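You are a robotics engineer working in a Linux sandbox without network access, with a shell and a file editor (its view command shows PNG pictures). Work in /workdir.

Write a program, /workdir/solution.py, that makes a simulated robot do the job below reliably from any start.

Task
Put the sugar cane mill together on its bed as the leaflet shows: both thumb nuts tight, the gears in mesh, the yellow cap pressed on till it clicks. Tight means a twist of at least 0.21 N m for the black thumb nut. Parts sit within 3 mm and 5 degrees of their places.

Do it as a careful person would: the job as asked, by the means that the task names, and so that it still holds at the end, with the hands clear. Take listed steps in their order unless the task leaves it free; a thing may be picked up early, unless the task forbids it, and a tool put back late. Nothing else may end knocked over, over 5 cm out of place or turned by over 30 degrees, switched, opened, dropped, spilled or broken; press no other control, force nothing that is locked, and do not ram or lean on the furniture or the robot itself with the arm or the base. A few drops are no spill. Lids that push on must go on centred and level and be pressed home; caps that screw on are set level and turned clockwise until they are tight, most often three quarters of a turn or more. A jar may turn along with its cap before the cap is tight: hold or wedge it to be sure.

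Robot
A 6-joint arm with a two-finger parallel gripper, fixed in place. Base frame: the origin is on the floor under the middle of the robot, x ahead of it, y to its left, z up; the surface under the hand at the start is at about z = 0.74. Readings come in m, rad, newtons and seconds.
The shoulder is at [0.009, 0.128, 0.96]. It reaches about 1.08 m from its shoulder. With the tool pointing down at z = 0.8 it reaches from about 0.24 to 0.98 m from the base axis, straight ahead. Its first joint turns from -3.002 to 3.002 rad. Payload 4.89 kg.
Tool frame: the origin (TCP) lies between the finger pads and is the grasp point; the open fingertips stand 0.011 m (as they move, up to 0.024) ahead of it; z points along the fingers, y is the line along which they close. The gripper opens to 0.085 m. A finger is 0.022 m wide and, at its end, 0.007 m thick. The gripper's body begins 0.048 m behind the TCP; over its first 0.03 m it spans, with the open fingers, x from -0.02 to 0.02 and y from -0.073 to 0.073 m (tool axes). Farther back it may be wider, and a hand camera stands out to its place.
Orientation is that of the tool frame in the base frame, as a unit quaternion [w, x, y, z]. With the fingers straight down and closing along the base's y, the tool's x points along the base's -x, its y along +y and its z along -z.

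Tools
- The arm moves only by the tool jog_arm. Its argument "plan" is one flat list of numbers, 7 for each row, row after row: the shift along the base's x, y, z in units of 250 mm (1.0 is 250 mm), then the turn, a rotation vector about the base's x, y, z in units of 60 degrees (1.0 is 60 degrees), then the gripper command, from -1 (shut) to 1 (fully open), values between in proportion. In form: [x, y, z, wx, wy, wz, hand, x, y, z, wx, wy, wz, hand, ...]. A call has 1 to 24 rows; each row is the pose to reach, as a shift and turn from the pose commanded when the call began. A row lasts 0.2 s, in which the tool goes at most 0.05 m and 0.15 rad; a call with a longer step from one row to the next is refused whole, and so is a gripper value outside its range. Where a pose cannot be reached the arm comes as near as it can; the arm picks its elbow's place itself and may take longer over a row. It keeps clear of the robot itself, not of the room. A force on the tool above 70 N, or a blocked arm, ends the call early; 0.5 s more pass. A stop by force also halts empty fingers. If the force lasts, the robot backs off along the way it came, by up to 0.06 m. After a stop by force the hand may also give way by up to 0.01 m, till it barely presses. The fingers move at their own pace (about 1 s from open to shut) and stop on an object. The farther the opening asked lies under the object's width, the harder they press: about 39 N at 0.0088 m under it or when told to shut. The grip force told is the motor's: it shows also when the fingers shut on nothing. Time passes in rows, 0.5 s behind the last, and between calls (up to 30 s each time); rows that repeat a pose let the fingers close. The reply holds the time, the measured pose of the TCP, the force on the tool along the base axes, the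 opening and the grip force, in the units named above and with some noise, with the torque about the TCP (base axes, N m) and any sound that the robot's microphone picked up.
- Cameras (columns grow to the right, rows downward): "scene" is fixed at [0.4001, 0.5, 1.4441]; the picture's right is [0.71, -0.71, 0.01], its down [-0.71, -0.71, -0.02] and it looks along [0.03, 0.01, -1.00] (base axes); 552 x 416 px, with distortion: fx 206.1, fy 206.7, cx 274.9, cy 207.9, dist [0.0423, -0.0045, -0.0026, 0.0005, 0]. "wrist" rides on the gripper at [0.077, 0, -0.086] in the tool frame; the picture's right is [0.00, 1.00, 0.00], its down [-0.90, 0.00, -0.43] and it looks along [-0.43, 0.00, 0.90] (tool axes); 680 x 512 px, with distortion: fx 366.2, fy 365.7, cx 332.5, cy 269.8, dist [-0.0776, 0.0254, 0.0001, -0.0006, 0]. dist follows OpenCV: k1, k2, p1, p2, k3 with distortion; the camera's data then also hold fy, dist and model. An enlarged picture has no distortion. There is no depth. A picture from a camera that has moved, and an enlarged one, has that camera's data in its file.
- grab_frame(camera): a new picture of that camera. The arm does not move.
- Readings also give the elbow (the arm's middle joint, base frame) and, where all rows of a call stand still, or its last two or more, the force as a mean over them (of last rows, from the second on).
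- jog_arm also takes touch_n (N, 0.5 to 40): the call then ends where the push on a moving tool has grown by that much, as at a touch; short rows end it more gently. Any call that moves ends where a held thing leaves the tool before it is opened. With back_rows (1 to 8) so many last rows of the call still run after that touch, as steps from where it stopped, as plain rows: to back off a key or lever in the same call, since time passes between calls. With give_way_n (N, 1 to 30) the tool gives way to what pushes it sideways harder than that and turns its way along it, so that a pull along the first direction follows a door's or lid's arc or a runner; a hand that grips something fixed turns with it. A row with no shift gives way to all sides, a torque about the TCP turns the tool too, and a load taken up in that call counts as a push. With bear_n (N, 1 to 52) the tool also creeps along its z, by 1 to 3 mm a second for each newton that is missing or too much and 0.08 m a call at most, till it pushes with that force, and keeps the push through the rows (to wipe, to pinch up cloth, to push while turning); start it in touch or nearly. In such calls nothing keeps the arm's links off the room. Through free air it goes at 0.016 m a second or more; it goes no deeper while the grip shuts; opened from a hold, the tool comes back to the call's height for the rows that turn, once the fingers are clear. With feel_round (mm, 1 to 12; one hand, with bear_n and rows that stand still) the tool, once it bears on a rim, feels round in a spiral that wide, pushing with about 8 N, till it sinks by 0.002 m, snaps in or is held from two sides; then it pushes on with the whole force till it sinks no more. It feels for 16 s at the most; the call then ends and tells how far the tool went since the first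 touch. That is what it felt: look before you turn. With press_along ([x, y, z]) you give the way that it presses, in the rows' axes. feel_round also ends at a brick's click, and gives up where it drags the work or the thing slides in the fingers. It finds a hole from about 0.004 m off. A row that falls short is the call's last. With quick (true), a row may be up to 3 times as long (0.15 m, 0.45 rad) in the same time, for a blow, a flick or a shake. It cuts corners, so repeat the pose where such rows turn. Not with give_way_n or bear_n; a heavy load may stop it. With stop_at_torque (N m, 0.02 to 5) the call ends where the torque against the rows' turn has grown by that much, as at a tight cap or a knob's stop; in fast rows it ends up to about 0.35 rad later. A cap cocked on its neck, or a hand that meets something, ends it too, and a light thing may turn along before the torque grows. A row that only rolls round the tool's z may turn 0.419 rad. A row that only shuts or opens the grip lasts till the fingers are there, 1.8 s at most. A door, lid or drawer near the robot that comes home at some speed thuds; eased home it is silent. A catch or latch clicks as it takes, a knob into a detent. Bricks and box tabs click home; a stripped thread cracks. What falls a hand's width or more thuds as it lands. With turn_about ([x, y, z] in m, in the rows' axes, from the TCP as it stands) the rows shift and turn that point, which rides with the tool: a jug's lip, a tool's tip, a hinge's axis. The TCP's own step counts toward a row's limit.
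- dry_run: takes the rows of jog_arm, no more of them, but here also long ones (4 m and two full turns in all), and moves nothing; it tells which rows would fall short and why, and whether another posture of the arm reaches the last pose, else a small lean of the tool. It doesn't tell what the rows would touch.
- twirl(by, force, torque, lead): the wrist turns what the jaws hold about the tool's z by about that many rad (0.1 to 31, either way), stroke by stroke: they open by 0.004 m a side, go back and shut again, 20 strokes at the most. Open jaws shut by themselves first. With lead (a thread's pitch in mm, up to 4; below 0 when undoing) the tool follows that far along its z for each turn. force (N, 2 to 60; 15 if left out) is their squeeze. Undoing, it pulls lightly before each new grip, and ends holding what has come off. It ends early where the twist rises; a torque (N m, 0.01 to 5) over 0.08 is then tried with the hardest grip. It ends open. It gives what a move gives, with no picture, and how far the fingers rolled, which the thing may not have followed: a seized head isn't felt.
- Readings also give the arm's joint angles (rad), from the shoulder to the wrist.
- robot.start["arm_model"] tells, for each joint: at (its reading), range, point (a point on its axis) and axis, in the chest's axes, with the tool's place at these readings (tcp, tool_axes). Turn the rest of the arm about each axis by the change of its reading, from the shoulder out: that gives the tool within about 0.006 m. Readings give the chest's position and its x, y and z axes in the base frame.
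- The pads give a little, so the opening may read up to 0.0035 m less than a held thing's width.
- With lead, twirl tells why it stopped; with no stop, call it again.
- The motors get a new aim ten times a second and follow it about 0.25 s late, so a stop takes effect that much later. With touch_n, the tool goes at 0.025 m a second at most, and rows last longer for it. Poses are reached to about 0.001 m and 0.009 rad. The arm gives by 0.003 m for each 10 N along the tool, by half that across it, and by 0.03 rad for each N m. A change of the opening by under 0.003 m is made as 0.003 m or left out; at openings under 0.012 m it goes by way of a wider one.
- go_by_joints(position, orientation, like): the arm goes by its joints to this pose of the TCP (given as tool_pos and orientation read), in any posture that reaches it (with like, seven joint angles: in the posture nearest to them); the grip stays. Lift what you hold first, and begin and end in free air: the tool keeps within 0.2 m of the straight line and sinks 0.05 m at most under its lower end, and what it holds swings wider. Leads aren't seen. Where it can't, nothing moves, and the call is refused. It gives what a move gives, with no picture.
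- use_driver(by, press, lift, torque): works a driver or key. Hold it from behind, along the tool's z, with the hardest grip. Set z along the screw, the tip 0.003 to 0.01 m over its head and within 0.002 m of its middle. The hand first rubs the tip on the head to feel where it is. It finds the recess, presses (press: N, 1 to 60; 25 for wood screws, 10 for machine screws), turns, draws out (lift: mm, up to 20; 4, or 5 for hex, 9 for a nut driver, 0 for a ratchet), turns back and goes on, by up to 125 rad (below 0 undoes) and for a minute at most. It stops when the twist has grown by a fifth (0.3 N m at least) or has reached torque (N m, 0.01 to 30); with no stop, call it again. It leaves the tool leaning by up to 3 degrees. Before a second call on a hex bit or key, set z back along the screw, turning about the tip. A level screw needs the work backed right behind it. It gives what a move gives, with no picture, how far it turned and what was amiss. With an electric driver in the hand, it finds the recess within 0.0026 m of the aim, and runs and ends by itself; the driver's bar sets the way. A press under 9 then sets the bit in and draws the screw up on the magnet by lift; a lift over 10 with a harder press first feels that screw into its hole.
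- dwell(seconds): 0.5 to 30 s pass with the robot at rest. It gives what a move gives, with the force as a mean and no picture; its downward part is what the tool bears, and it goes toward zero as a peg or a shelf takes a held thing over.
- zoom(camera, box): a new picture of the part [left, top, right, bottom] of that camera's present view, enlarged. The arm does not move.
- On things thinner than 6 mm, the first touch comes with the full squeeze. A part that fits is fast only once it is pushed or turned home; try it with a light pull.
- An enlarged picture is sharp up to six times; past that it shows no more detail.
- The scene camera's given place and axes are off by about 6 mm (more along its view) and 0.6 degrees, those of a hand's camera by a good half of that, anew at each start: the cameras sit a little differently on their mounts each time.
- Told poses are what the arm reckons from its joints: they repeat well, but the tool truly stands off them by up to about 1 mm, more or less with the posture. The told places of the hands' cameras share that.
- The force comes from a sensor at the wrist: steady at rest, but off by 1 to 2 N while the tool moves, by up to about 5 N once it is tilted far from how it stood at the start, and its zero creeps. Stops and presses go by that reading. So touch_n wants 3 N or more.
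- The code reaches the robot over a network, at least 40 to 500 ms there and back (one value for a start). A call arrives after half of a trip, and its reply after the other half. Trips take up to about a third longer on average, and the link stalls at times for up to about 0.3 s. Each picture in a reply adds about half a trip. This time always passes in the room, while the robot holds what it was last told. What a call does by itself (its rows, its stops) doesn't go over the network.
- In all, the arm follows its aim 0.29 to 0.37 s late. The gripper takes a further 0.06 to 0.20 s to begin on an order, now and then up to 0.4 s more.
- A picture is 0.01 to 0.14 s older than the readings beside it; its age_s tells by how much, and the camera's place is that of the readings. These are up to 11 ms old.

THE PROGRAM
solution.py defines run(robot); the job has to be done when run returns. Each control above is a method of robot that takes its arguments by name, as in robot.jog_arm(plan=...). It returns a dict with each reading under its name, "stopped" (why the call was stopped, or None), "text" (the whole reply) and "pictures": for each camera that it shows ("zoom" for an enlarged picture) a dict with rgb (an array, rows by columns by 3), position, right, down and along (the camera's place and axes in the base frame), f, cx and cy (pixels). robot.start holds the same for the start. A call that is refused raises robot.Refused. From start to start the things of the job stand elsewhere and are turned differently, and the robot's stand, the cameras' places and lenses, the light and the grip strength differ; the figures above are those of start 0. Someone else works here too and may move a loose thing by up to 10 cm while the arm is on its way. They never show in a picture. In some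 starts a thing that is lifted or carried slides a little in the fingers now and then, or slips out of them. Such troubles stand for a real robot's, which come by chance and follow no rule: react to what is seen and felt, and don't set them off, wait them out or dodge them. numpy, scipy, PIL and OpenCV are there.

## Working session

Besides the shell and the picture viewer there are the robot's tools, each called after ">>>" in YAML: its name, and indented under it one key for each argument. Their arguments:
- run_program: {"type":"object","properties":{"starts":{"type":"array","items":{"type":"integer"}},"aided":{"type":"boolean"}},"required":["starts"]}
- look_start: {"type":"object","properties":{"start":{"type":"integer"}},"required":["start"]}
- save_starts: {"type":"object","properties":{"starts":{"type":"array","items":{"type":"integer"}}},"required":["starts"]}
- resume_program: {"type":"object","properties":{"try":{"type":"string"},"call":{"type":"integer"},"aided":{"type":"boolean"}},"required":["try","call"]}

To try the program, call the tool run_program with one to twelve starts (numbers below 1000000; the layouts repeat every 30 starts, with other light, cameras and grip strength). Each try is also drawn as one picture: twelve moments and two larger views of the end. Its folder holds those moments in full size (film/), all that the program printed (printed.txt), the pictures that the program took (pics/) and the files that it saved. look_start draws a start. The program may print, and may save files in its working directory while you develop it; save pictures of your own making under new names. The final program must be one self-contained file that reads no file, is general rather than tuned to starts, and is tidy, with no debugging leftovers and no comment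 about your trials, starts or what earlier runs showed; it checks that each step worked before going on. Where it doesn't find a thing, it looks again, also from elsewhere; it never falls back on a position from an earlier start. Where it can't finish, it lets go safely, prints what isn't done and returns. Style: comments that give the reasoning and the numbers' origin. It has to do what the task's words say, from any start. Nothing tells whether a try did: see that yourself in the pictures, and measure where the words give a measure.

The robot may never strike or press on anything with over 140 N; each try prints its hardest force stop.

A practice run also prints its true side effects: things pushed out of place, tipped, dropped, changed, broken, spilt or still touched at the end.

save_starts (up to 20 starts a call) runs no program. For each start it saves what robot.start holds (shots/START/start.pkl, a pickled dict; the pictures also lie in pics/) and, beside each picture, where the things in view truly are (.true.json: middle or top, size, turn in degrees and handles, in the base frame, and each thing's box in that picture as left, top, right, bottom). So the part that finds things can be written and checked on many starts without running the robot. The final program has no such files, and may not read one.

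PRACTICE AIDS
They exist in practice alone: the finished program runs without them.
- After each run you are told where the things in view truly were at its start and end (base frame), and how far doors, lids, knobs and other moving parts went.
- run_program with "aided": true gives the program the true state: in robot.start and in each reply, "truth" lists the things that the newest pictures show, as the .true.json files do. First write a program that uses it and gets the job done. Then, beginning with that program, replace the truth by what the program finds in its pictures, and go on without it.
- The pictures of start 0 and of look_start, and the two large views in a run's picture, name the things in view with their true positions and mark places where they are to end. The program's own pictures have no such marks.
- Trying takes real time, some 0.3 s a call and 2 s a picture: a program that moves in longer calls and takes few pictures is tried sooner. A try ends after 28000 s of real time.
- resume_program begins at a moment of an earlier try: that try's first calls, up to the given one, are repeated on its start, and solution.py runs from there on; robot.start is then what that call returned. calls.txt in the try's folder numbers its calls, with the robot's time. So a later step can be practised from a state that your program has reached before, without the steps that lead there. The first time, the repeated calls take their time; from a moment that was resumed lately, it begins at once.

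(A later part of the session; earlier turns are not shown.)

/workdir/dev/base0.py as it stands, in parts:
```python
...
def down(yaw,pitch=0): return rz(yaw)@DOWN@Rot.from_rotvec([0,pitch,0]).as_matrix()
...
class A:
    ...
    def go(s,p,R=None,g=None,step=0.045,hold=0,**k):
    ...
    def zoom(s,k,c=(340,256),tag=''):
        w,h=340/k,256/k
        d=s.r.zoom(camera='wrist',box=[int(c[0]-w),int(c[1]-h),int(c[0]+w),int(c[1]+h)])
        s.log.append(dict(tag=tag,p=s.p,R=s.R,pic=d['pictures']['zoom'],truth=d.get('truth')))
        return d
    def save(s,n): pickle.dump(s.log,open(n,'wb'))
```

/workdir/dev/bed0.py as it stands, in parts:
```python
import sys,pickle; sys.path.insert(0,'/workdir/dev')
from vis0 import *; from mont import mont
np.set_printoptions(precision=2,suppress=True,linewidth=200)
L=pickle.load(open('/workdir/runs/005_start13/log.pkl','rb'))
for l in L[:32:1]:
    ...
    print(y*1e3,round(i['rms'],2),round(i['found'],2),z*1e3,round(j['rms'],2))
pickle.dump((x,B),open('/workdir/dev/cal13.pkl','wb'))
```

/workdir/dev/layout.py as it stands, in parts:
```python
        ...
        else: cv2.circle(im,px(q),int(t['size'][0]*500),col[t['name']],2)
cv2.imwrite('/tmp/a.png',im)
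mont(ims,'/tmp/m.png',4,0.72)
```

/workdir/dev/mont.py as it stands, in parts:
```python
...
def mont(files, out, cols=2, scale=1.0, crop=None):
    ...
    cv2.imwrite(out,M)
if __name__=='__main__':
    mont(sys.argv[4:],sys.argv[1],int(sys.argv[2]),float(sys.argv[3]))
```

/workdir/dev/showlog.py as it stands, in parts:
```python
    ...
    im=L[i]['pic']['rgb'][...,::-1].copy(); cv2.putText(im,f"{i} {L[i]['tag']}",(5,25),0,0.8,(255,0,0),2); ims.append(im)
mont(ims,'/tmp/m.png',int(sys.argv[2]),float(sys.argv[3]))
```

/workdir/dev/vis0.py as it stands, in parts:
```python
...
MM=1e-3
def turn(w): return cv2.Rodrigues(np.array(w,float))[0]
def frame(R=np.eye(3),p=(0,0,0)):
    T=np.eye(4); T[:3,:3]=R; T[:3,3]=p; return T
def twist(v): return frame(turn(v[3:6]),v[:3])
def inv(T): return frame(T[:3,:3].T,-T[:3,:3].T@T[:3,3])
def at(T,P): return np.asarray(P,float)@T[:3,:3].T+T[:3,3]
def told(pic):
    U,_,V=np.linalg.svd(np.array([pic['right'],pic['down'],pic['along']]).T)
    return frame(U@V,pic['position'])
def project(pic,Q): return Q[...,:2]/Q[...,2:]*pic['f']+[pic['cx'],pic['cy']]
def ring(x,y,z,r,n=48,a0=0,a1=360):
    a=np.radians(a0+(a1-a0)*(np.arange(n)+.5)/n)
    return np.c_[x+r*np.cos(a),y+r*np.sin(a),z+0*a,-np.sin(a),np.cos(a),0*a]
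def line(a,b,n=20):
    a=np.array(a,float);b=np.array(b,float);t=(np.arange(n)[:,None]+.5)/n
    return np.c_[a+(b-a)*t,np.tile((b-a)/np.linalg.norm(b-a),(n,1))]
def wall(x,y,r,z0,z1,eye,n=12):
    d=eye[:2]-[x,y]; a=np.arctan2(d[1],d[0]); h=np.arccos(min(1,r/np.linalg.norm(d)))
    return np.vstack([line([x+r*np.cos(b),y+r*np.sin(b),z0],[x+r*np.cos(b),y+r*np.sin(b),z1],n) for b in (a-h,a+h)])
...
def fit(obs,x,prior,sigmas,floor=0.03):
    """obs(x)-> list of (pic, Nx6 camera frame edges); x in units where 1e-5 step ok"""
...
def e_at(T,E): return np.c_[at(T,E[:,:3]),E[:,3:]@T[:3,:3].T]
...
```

```bash
cd /workdir; cat > dev/meas.py <<'E'
import sys,pickle; sys.path.insert(0,'/workdir/dev')
from vis0 import *; from mont import mont
np.set_printoptions(precision=2,suppress=True,linewidth=200)
L=pickle.load(open('/workdir/runs/005_start13/log.pkl','rb'))
x,B=pickle.load(open('/workdir/dev/cal13.pkl','rb'))
def cam(i): return told(L[i]['pic'])@twist(x[:6])
def plane(i,T,u0,u1,v0,v1,k,step=5):
    U,V=np.meshgrid(np.arange(u0,u1,1/k),np.arange(v1,v0,-1/k))
    uv=project(L[i]['pic'],at(inv(cam(i))@T,np.stack([U,V,U*0],-1)*MM)).astype(np.float32)
    im=cv2.remap(L[i]['pic']['rgb'],uv,None,cv2.INTER_CUBIC)[...,::-1].copy()
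    im=(255*(im/255)**0.7).astype(np.uint8); g=im.copy()
    for u in range(-300,300,step):
        cv2.line(g,(int((u-u0)*k),0),(int((u-u0)*k),3000),(255,0,0),1); cv2.line(g,(0,int((v1-u)*k)),(3000,int((v1-u)*k)),(255,0,0),1)
    im=cv2.addWeighted(im,.75,g,.25,0)
    for u in range(-300,300,2*step):
        cv2.putText(im,str(u),(int((u-u0)*k),12),0,.4,(200,0,0)); cv2.putText(im,str(u),(0,int((v1-u)*k)),0,.4,(200,0,0))
    return im
def side(i,p,*a,**k):
    d=cam(i)[:2,3]-p[:2]; d/=np.linalg.norm(d)
    return plane(i,frame(np.array([[-d[1],d[0],0],[0,0,1],[d[0],d[1],0]]).T,p),*a,**k)
def top(views,p,rings,sig=[12,8,5,3,2,1]):
    # rings: list (z,r) fitted with r free
    def obs(y): return [(L[i]['pic'],e_at(inv(cam(i))@frame(p=np.array(p)+y[:3]),np.vstack([ring(0,0,z*MM,y[3+k]) for k,(z,r) in enumerate(rings)]))) for i in views]
    y,inf=fit(obs,np.r_[0,0,0,[r*MM for z,r in rings]],[.003]*3+[.001]*len(rings),sig)
    print(views,(np.array(p)+y[:3])*1e3,y[3:]*1e3,round(inf['rms'],2),round(inf['found'],2)); return np.array(p)+y[:3]
if __name__=='__main__':
    bush=top([20,21],[.273,.72,.741],[(20,14),(20,5.4)])
    nut=top([16,17],[.644,.27,.741],[(15,14.5),(15,4.3)])
    rol=top([18,19],[.029,.763,.741],[(73,22.5)])
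    st=top([24,25],[.062,.906,.741],[(21,19),(21,13)])
    king=top([26,27],[.398,.894,.741],[(73,22.5)])
    pil=top([26,27],[.351,.98,.741],[(70,11),(70,4.4)])
    gear=top([10,11],[.392,.457,.741],[(22,12)])
    z=lambda p:np.r_[p[:2],0.741]
    ims=[side(21,z(bush),-20,20,-8,32,12),side(17,z(nut),-20,20,-8,32,12),side(25,z(st),-22,22,-8,36,11),side(11,z(gear),-30,30,-15,30,8)]
    mont(ims,'/tmp/a.png',4,1)
    ims=[side(19,z(rol),-28,28,-5,140,7.5),side(27,z(king),-28,28,-5,140,7.5),side(27,z(pil),-28,28,-5,140,7.5),side(27,at(B,[-.105,0,0]),-28,28,-35,110,7.5)]
    mont(ims,'/tmp/m.png',4,1)
E
python3 dev/meas.py
```

```text
[20, 21] [272.33 721.73 739.65] [13.86  5.36] 0.75 0.98
[16, 17] [644.12 271.96 740.15] [14.61  4.17] 0.71 0.96
[18, 19] [ 28.35 764.41 741.72] [22.67] 0.62 0.96
[24, 25] [ 60.57 907.74 739.5 ] [18.51 12.88] 0.39 0.91
[26, 27] [397.04 895.26 741.42] [22.7] 0.61 0.89
[26, 27] [350.46 981.36 739.44] [4.4  4.37] 0.09 0.99
[10, 11] [392.12 459.04 740.58] [11.81] 0.63 0.73
```

View /tmp/a.png

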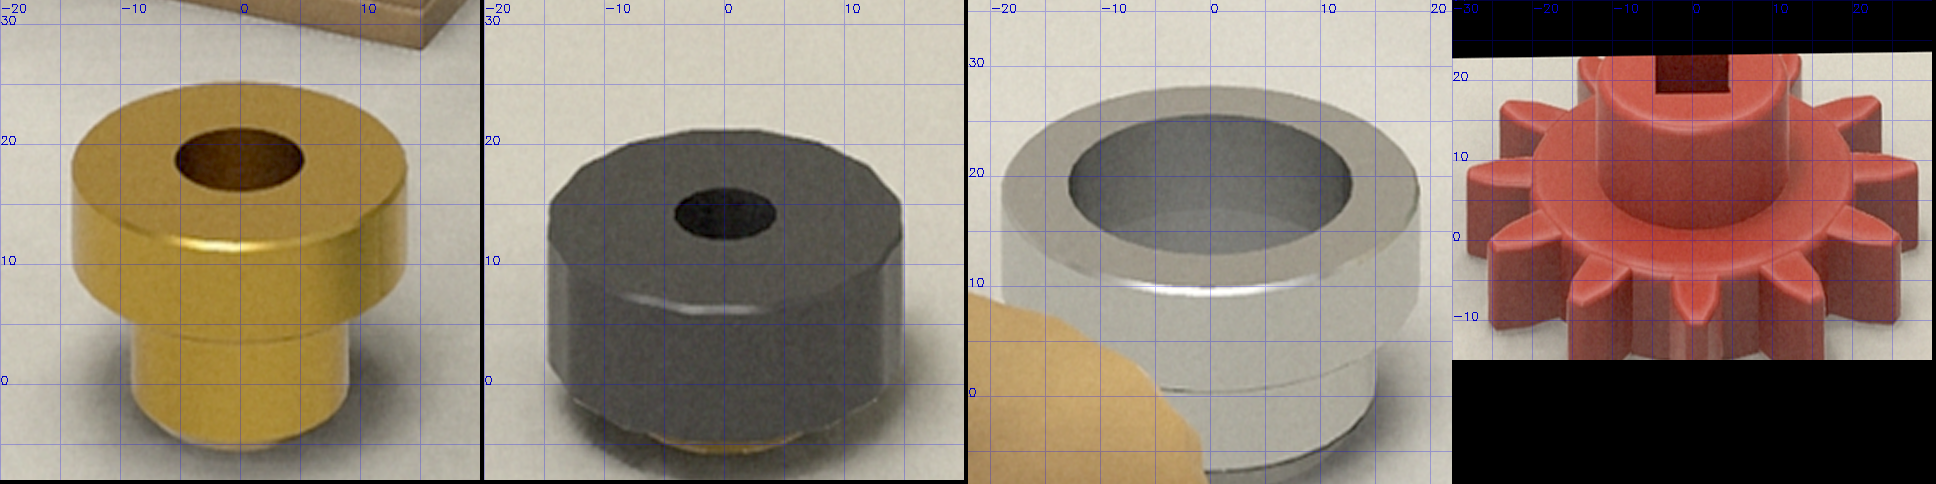

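View /tmp/m.png

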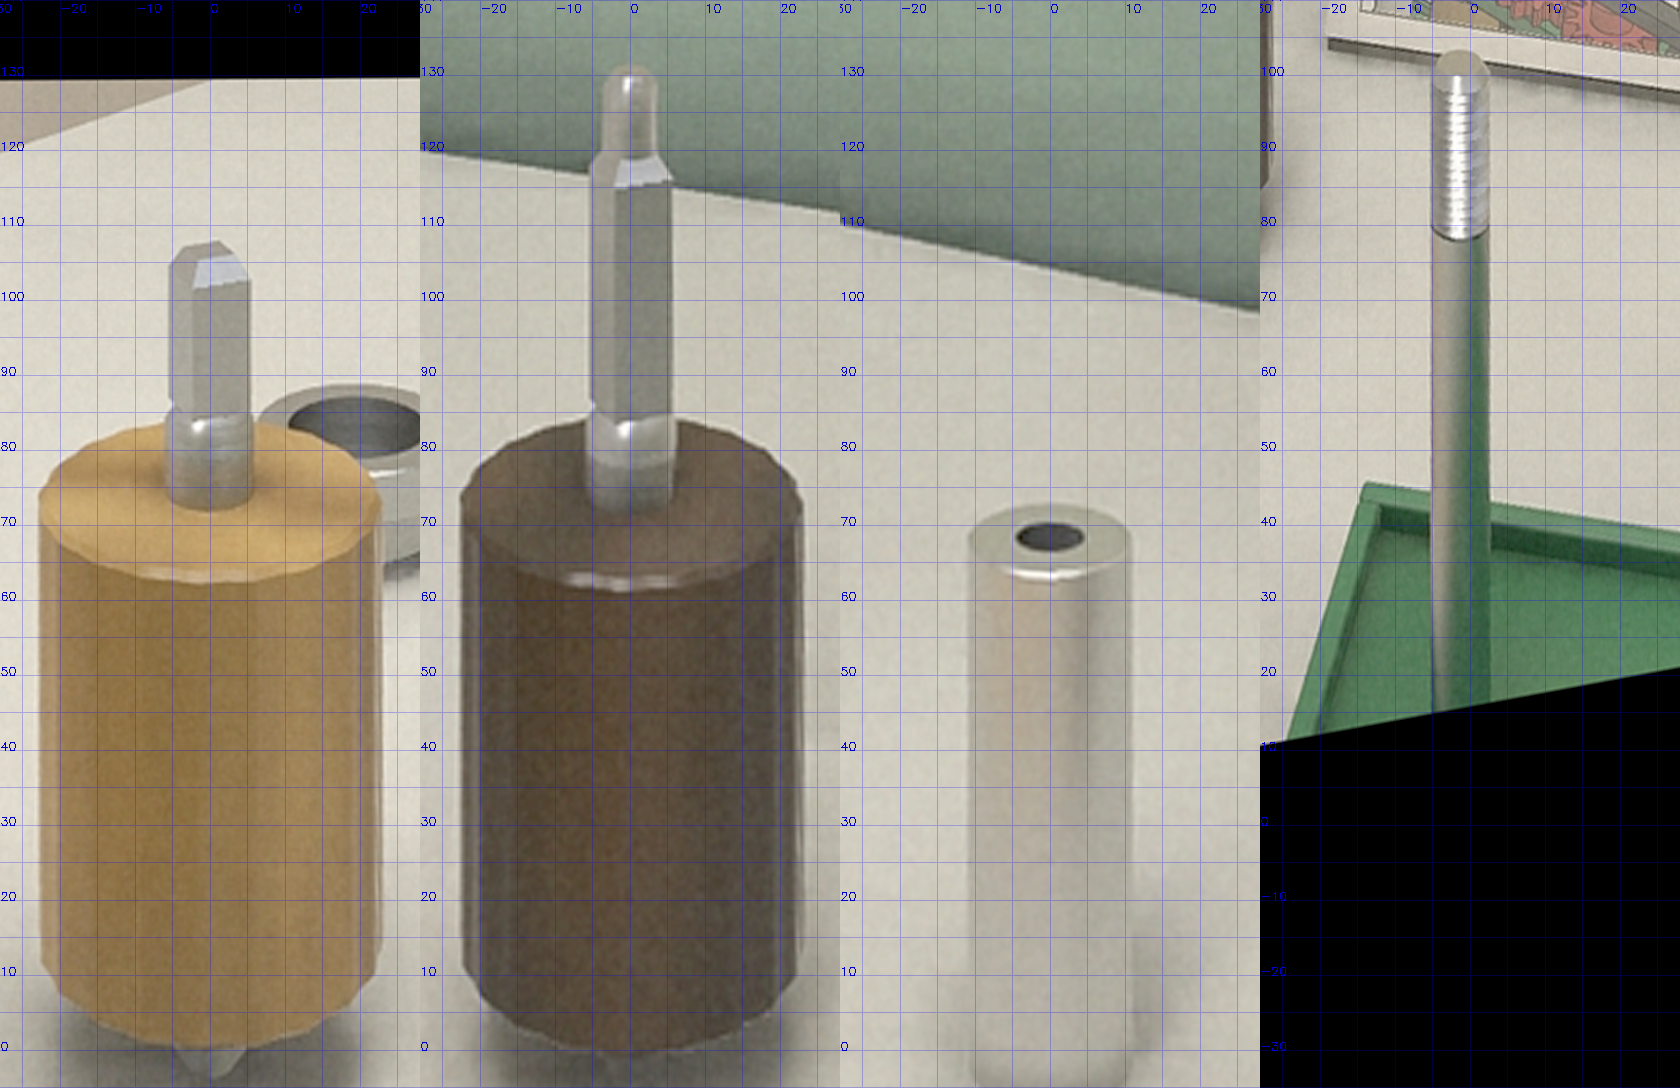

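```bash
cd /workdir; cat > dev/meas2.py <<'E'
from meas import *
Z=0.7396
# plate
P0=frame(turn([0,0,np.radians(-42)]),[.692,.4056,Z+.01])
def plate(g):
    E=[ring(k*g[0],0,0,g[1],24) for k in (-1,0,1)]+[ring(k*g[2],0,0,g[3],24) for k in (-1,1)]
    return np.vstack(E)
y,inf=fit(lambda y:[(L[i]['pic'],e_at(inv(cam(i))@P0@twist(y[:6]),plate(y[6:]))) for i in (22,23,28)],np.r_[np.zeros(6),.05,.0065,.106,.0047],[.003]*3+[1e-6,1e-6,.03]+[.002]*4,[4,3,2,1,.7])
print('plate',y*1e3,inf['rms'],inf['found'])
# studs
def obs(y):
    O=[]
    for i in range(10):
        T=inv(cam(i))@B; eye=inv(T)[:3,3]
        O.append((L[i]['pic'],e_at(T,np.vstack([np.vstack([wall(k*y[0],y[3],y[1],.01,.095,eye),ring(k*y[0],y[3],y[2],y[4],16)]) for k in (-1,1)]))))
    return O
y,inf=fit(obs,[.106,.004,.1,0,.004],[.002,.001,.002,.001,.001],[3,2,1,.7]); print('stud',y*1e3,inf['rms'],inf['found'])
cap=top([11,28],[.347,.4285,Z],[(13,11)],[20,12,8,5,3,2,1])
C=frame(turn([0,0,np.radians(74)]),[.3145,.5695,Z])
ims=[plane(0,B@frame(p=[0,0,.004]),-165,165,-115,55,3.5,10),plane(9,B@frame(turn([np.pi/2,0,0]),[0,-.081,0]),-165,165,-45,25,3.5,10),plane(6,B@frame(turn([0,0,-np.pi/2])@turn([np.pi/2,0,0]),[-.131,0,0]),-65,100,-45,25,7,5)]
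cv2.imwrite('/tmp/a.png',np.vstack([i[:,:1150] for i in ims]))
ims=[plane(9,C@frame(p=[0,0,.012]),-80,80,-20,20,6),plane(28,C@frame(p=[0,0,.012]),-80,80,-20,20,6),plane(9,C@frame(p=[0,0,.006]),-80,80,-20,20,6),plane(1,C@frame(p=[0,0,.006]),-80,80,-20,20,6)]
a=np.vstack(ims)
b=side(9,at(C,[.054,0,0]),-20,20,-5,65,8); c=side(11,np.r_[cap[:2],Z],-20,20,-10,25,11)
mont([a,np.vstack([b,c[:,60:380]])],'/tmp/m.png',2,1)
E
cd dev; python3 meas2.py
```

```text
plate [  0.55   2.85   1.23  -0.    -0.   -10.59  53.17   1.4  101.71   0.01] 0.9076762314180873 0.8398399726152268
stud [104.85   3.86 100.56  -0.1    3.79] 0.7404275527567745 0.7598621163328926
[11, 28] [349.87 431.5  743.04] [12.29] 1.2 0.27
```

View /tmp/a.png

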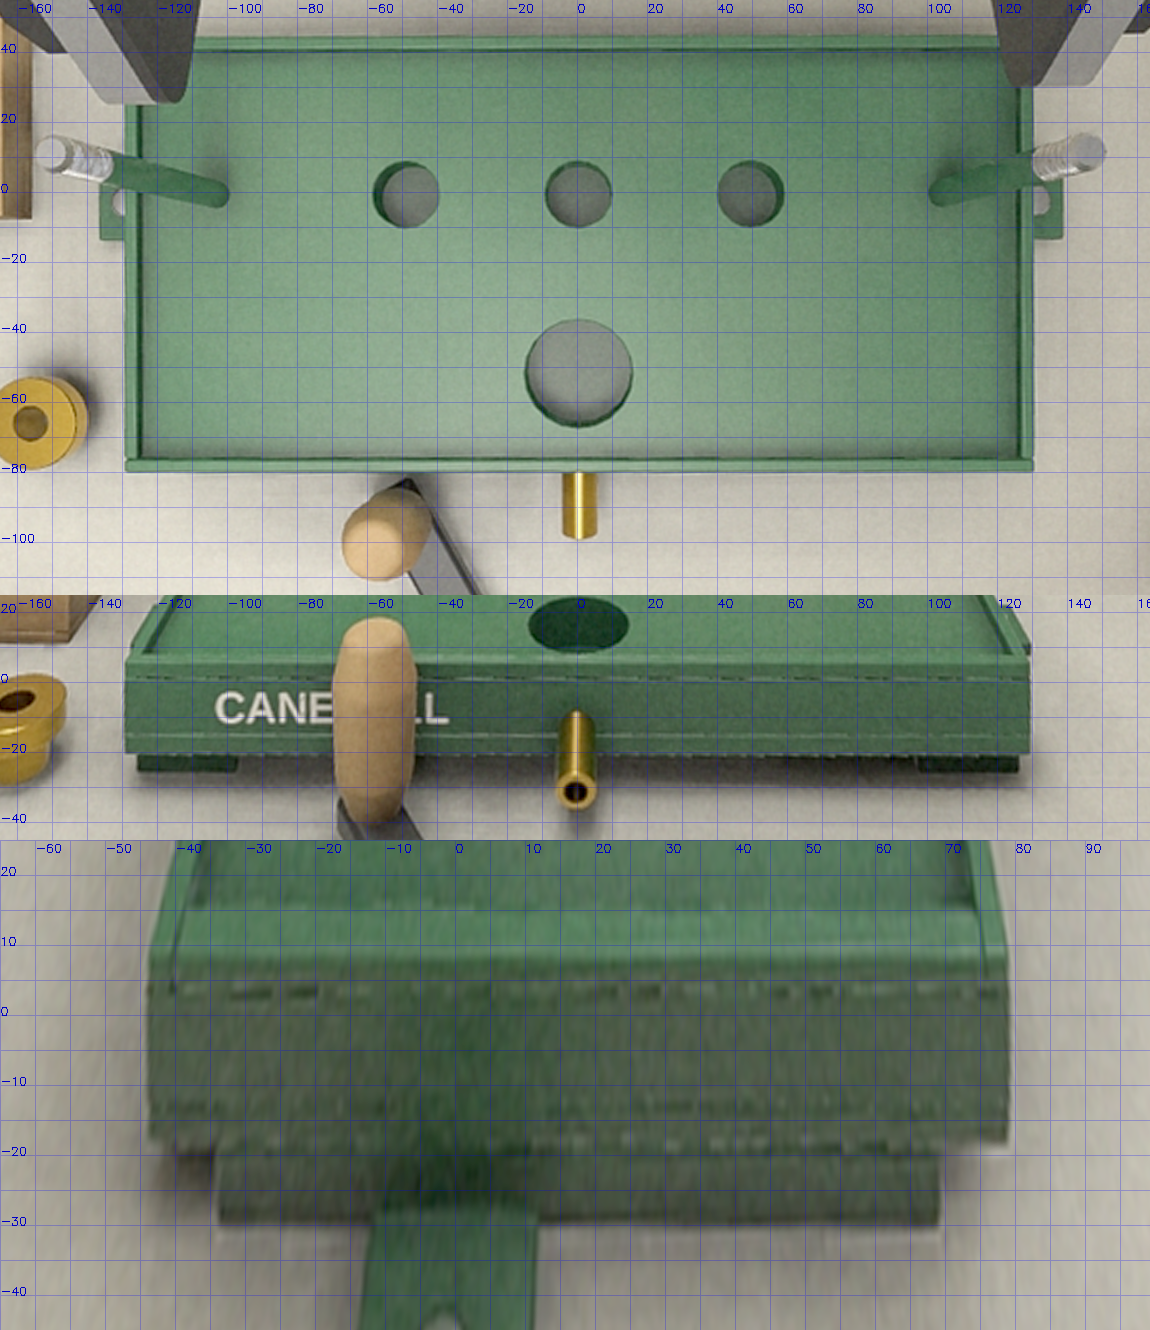

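View /tmp/m.png

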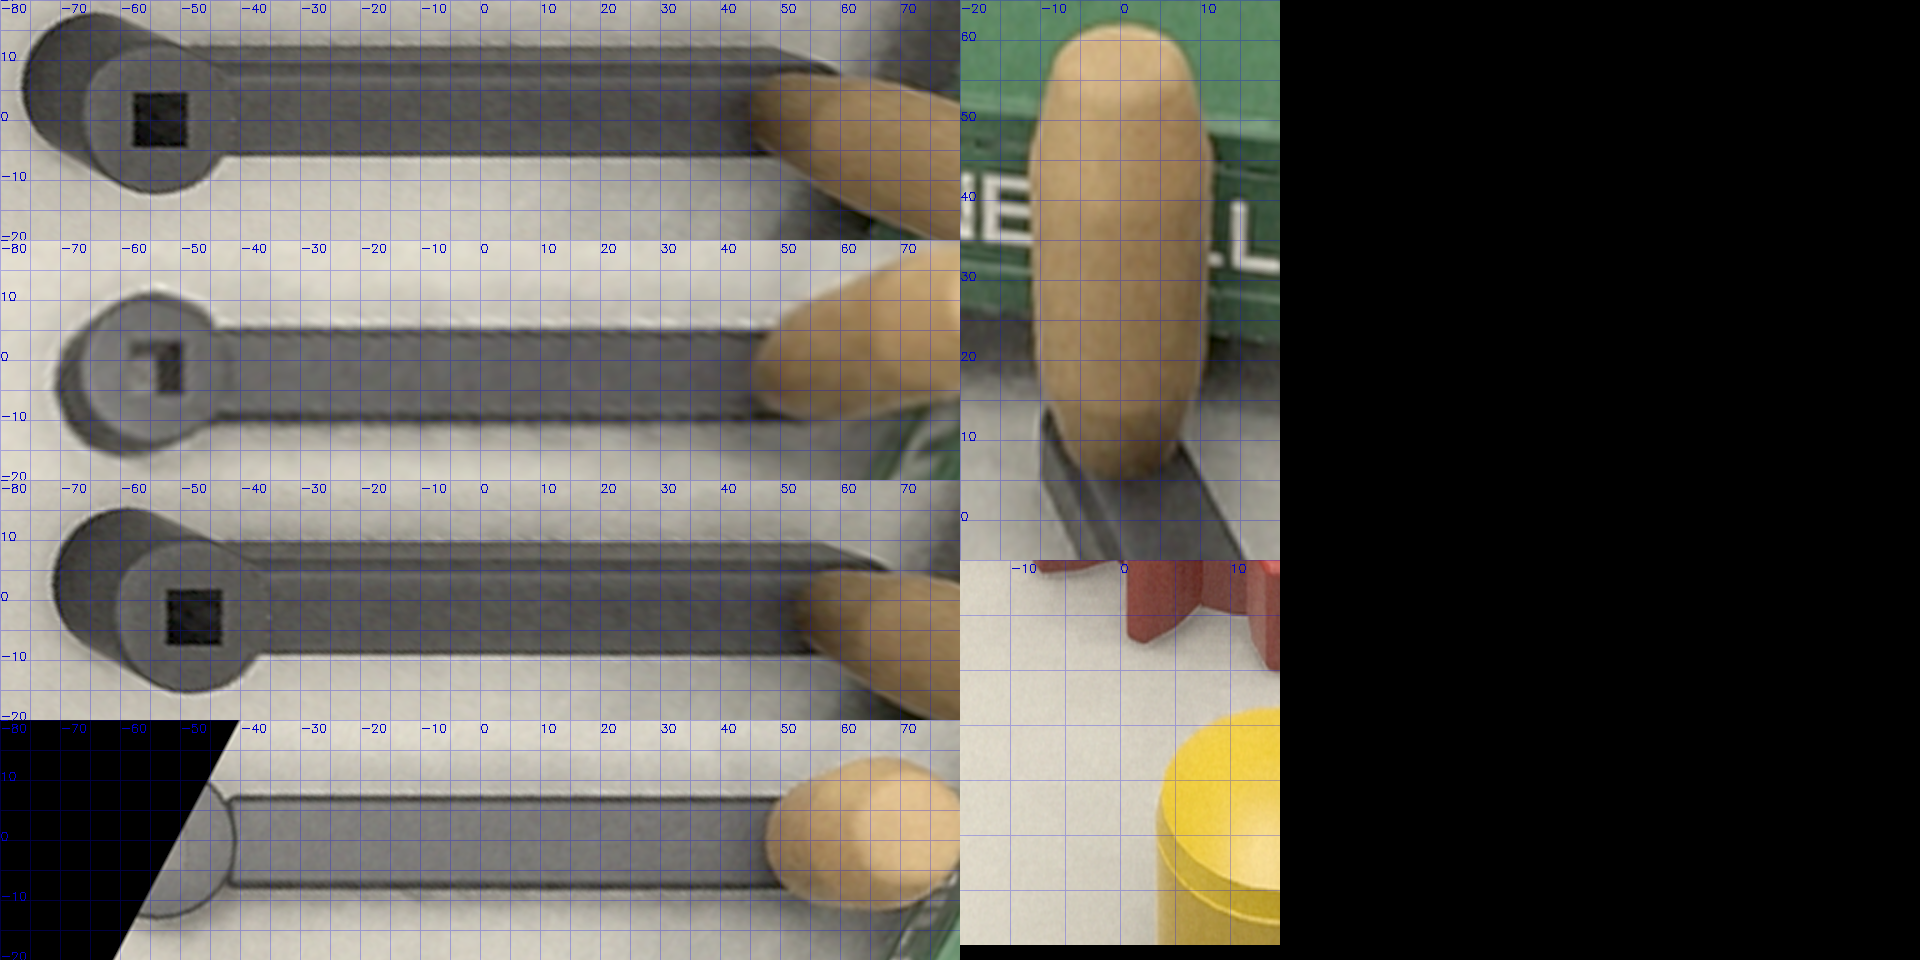

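View /workdir/runs/005_start13/film.png

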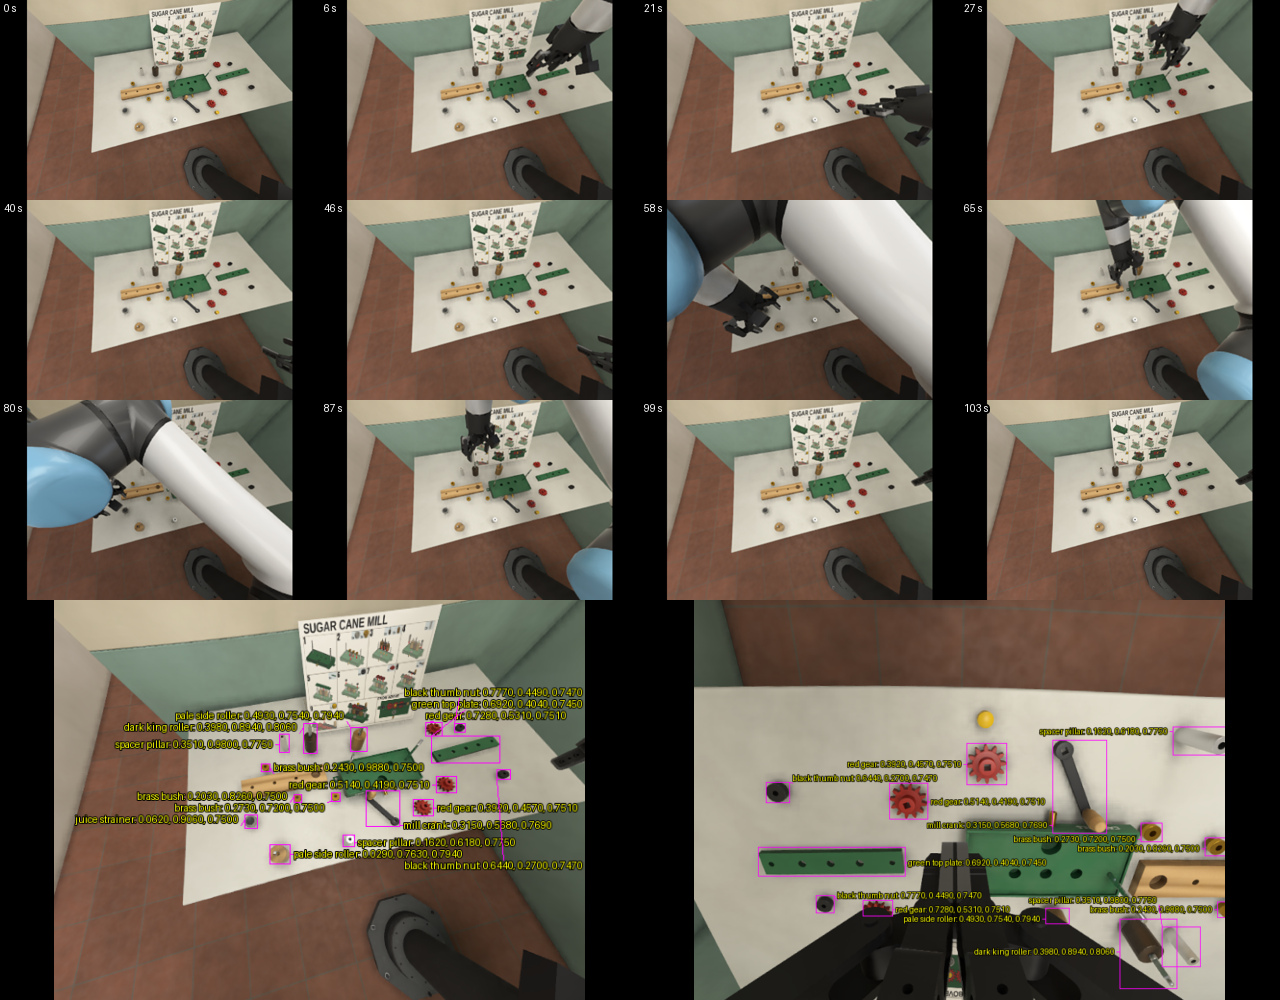

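```bash
cd /workdir; cat dev/base0.py > solution.py; cat >> solution.py <<'E'
def run(robot):
    a=A(robot)
    def dry(p,R):
        w=Rot.from_matrix(R@a.R.T).as_rotvec()
        d=robot.dry_run(plan=[float(x) for x in list((np.array(p)-a.p)/0.25)+list(w/(np.pi/3))+[1]])
        print(np.round(p,2),d['text'])
    c=robot.start['pictures']['scene']['position']; pic=robot.start['pictures']['scene']
    mid=np.array([0.42,0.55,1.06]); los=mid-c; los/=np.linalg.norm(los)
    z=np.array([0,0,-1.])+los*los[2]; z/=np.linalg.norm(z)
    def shot():
        q=np.array([pic['right'],pic['down'],pic['along']])@(mid-c); u=q[:2]/q[2]*pic['f']+[pic['cx'],pic['cy']]
        d=robot.zoom(camera='scene',box=[int(u[0]-100),int(u[1]-75),int(u[0]+100),int(u[1]+75)])
        a.log.append(dict(tag='s',p=a.p,R=a.R,pic=d['pictures']['zoom'],w=a.d['gripper_width']))
    R=np.array([-los,np.cross(z,-los),z]).T
    a.go(mid+0.08*z,R,hold=2); shot()
    for g in (0,-0.5,-1):
        a.go(a.p,g=g,hold=5); shot()
    R=np.array([np.cross(los,z),los,z]).T
    if R[1,0]>0: R=R@np.diag([-1,-1,1])
    a.go(mid+0.08*z,R,g=1,hold=2); shot()
    a.go([0.4,0.4,1.05],down(0.8))
    a.go([0.2402,0.2801,0.9292],down(0.86,-0.65))
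    dry([0.17,0.65,0.97],down(1.31,0.44))
    d=a.go([0.17,0.65,0.97],down(1.31,0.44)); print(d['text'])
    a.go([0.45,0.3,1.0],down(0.6))
    for p in ([0.2,0.3,1.0],[0.1,0.4,1.0],[0,0.45,0.9],[0.0,0.5,1.15],[-0.2,0.6,1.1],[0.3,0.0,0.9],[0.1,0.6,1.25]):
        dry(p,down(np.arctan2(p[1],p[0])))
    for yaw in (0.6,2.2,-1.0,-2.2):
        for pitch in (0.8,-0.8,1.2,-1.2):
            print(yaw,pitch,end=' '); dry([0.55,0.4,0.85],down(yaw,pitch))
    a.save('log.pkl')
E
```

```text
(no output)
```

>>> run_program:
  starts: [13]
  aided: true

```text
start 13: the program ran to its end; ended at 31 s after 38 calls; force stops 0; side effects: none; picture: runs/006_start13/film.png
truly, at the start (base frame, m): brass bush middle [0.203, 0.826, 0.75], turned -90.0 degrees; pale side roller middle [0.029, 0.763, 0.794], turned 21.0 degrees; red gear middle [0.392, 0.457, 0.751], turned 50.0 degrees; brass bush middle [0.273, 0.72, 0.75], turned -34.0 degrees; dark king roller middle [0.398, 0.894, 0.806], turned 90.0 degrees; red gear middle [0.728, 0.531, 0.751], turned 13.0 degrees; brass bush middle [0.243, 0.988, 0.75], turned -125.0 degrees; pale side roller middle [0.493, 0.754, 0.794], turned -39.0 degrees; red gear middle [0.514, 0.419, 0.751], turned -24.0 degrees; juice strainer middle [0.062, 0.906, 0.75], turned -6.0 degrees; spacer pillar middle [0.162, 0.618, 0.775], turned -18.0 degrees; spacer pillar middle [0.351, 0.98, 0.775], turned -1.0 degrees; green top plate middle [0.692, 0.404, 0.745], turned -42.0 degrees; mill crank middle [0.315, 0.568, 0.769], turned 74.0 degrees; black thumb nut middle [0.777, 0.449, 0.747], turned -58.0 degrees; black thumb nut middle [0.644, 0.27, 0.747], turned -180.0 degrees
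truly, at the end (base frame, m): brass bush middle [0.203, 0.826, 0.75], turned -90.0 degrees; pale side roller middle [0.029, 0.763, 0.794], turned 21.0 degrees; red gear middle [0.392, 0.457, 0.751], turned 50.0 degrees; brass bush middle [0.273, 0.72, 0.75], turned -34.0 degrees; dark king roller middle [0.398, 0.894, 0.806], turned 90.0 degrees; red gear middle [0.728, 0.531, 0.751], turned 13.0 degrees; brass bush middle [0.243, 0.988, 0.75], turned -125.0 degrees; pale side roller middle [0.493, 0.754, 0.794], turned -39.0 degrees; red gear middle [0.514, 0.419, 0.751], turned -24.0 degrees; juice strainer middle [0.062, 0.906, 0.75], turned -6.0 degrees; spacer pillar middle [0.162, 0.618, 0.775], turned -18.0 degrees; spacer pillar middle [0.351, 0.98, 0.775], turned -1.0 degrees; green top plate middle [0.692, 0.404, 0.745], turned -42.0 degrees; mill crank middle [0.315, 0.568, 0.769], turned 74.0 degrees; black thumb nut middle [0.777, 0.449, 0.747], turned -58.0 degrees; black thumb nut middle [0.644, 0.27, 0.747], turned -180.0 degrees
[0.17 0.65 0.97] would fall short: row 1 (row 1: the arm would meet the robot's body; short by 0.345 m and 1.047 rad; another posture of the arm reaches the last pose)
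time: 21.9
tool_pos: [0.2482, 0.315, 0.9412]
orientation: [0.239, -0.413, 0.873, 0.104]
force: [1.4, -0.9, 0.5]
moment: [0.07, 0.22, 0.06]
gripper_width: 0.0853
gripper_force: 0.1
joint angles: [0.55, -0.463, 0.0, 2.688, 2.733, 1.422, -0.293]
elbow: [-0.1051, -0.0929, 1.3401]
out of reach, approached as far as the arm can: row 1 (row 1: the arm would meet the robot's body; short by 0.017 m and 0.052 rad)
joints allow a turn about the tool's z of: [3.316, -2.618]
chest position: [-0.0, 0.0001, 0.9599]
chest axes: [[1.0, 0.0, 0.0], [0.0, 1.0, 0.0], [0.0, 0.0, 1.0]]
[0.2 0.3 1. ] would fall short: row 1 (row 1: the arm would meet the robot's body; short by 0.044 m and 0.07 rad; no clear posture reaches the last pose from here; it does with the tool turned by [-0.262, -0.052, 0.0] rad about the base axes)
[0.1 0.4 1. ] every row is in reach
[0.   0.45 0.9 ] every row is in reach
[0.   0.5  1.15] every row is in reach
[-0.2  0.6  1.1] every row is in reach
[0.3 0.  0.9] every row is in reach
[0.1  0.6  1.25] every row is in reach
0.6 0.8 [0.55 0.4  0.85] every row is in reach
0.6 -0.8 [0.55 0.4  0.85] every row is in reach
0.6 1.2 [0.55 0.4  0.85] every row is in reach
0.6 -1.2 [0.55 0.4  0.85] every row is in reach
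2.2 0.8 [0.55 0.4  0.85] every row is in reach
2.2 -0.8 [0.55 0.4  0.85] every row is in reach
2.2 1.2 [0.55 0.4  0.85] every row is in reach
2.2 -1.2 [0.55 0.4  0.85] every row is in reach
-1.0 0.8 [0.55 0.4  0.85] every row is in reach
-1.0 -0.8 [0.55 0.4  0.85] every row is in reach
-1.0 1.2 [0.55 0.4  0.85] every row is in reach
-1.0 -1.2 [0.55 0.4  0.85] every row is in reach
-2.2 0.8 [0.55 0.4  0.85] every row is in reach
-2.2 -0.8 [0.55 0.4  0.85] every row is in reach
-2.2 1.2 [0.55 0.4  0.85] every row is in reach
-2.2 -1.2 [0.55 0.4  0.85] every row is in reach
```

```bash
cd /workdir/dev; cat > meas3.py <<'E'
import meas
from meas import *
G=pickle.load(open('/workdir/runs/006_start13/log.pkl','rb'))
L13=meas.L; cam13=meas.cam
meas.L=G; meas.cam=lambda i:told(G[i]['pic'])
ims=[]
for i in (0,1,3):
    T=frame(G[i]['R'],G[i]['p'])@frame(np.array([[0,1,0],[0,0,-1],[-1,0,0]]).T); ims.append(plane(i,T,-85,85,-40,200,2.6,10)); print(G[i]['w'])
T=frame(G[4]['R'],G[4]['p'])@frame(np.array([[1,0,0],[0,0,-1],[0,1,0]]).T); ims.append(plane(4,T,-60,130,-40,200,2.6,10))
mont(ims,'/tmp/m.png',4,1)
E
python3 meas3.py
```

```text
0.0853
0.0425
0.0
```

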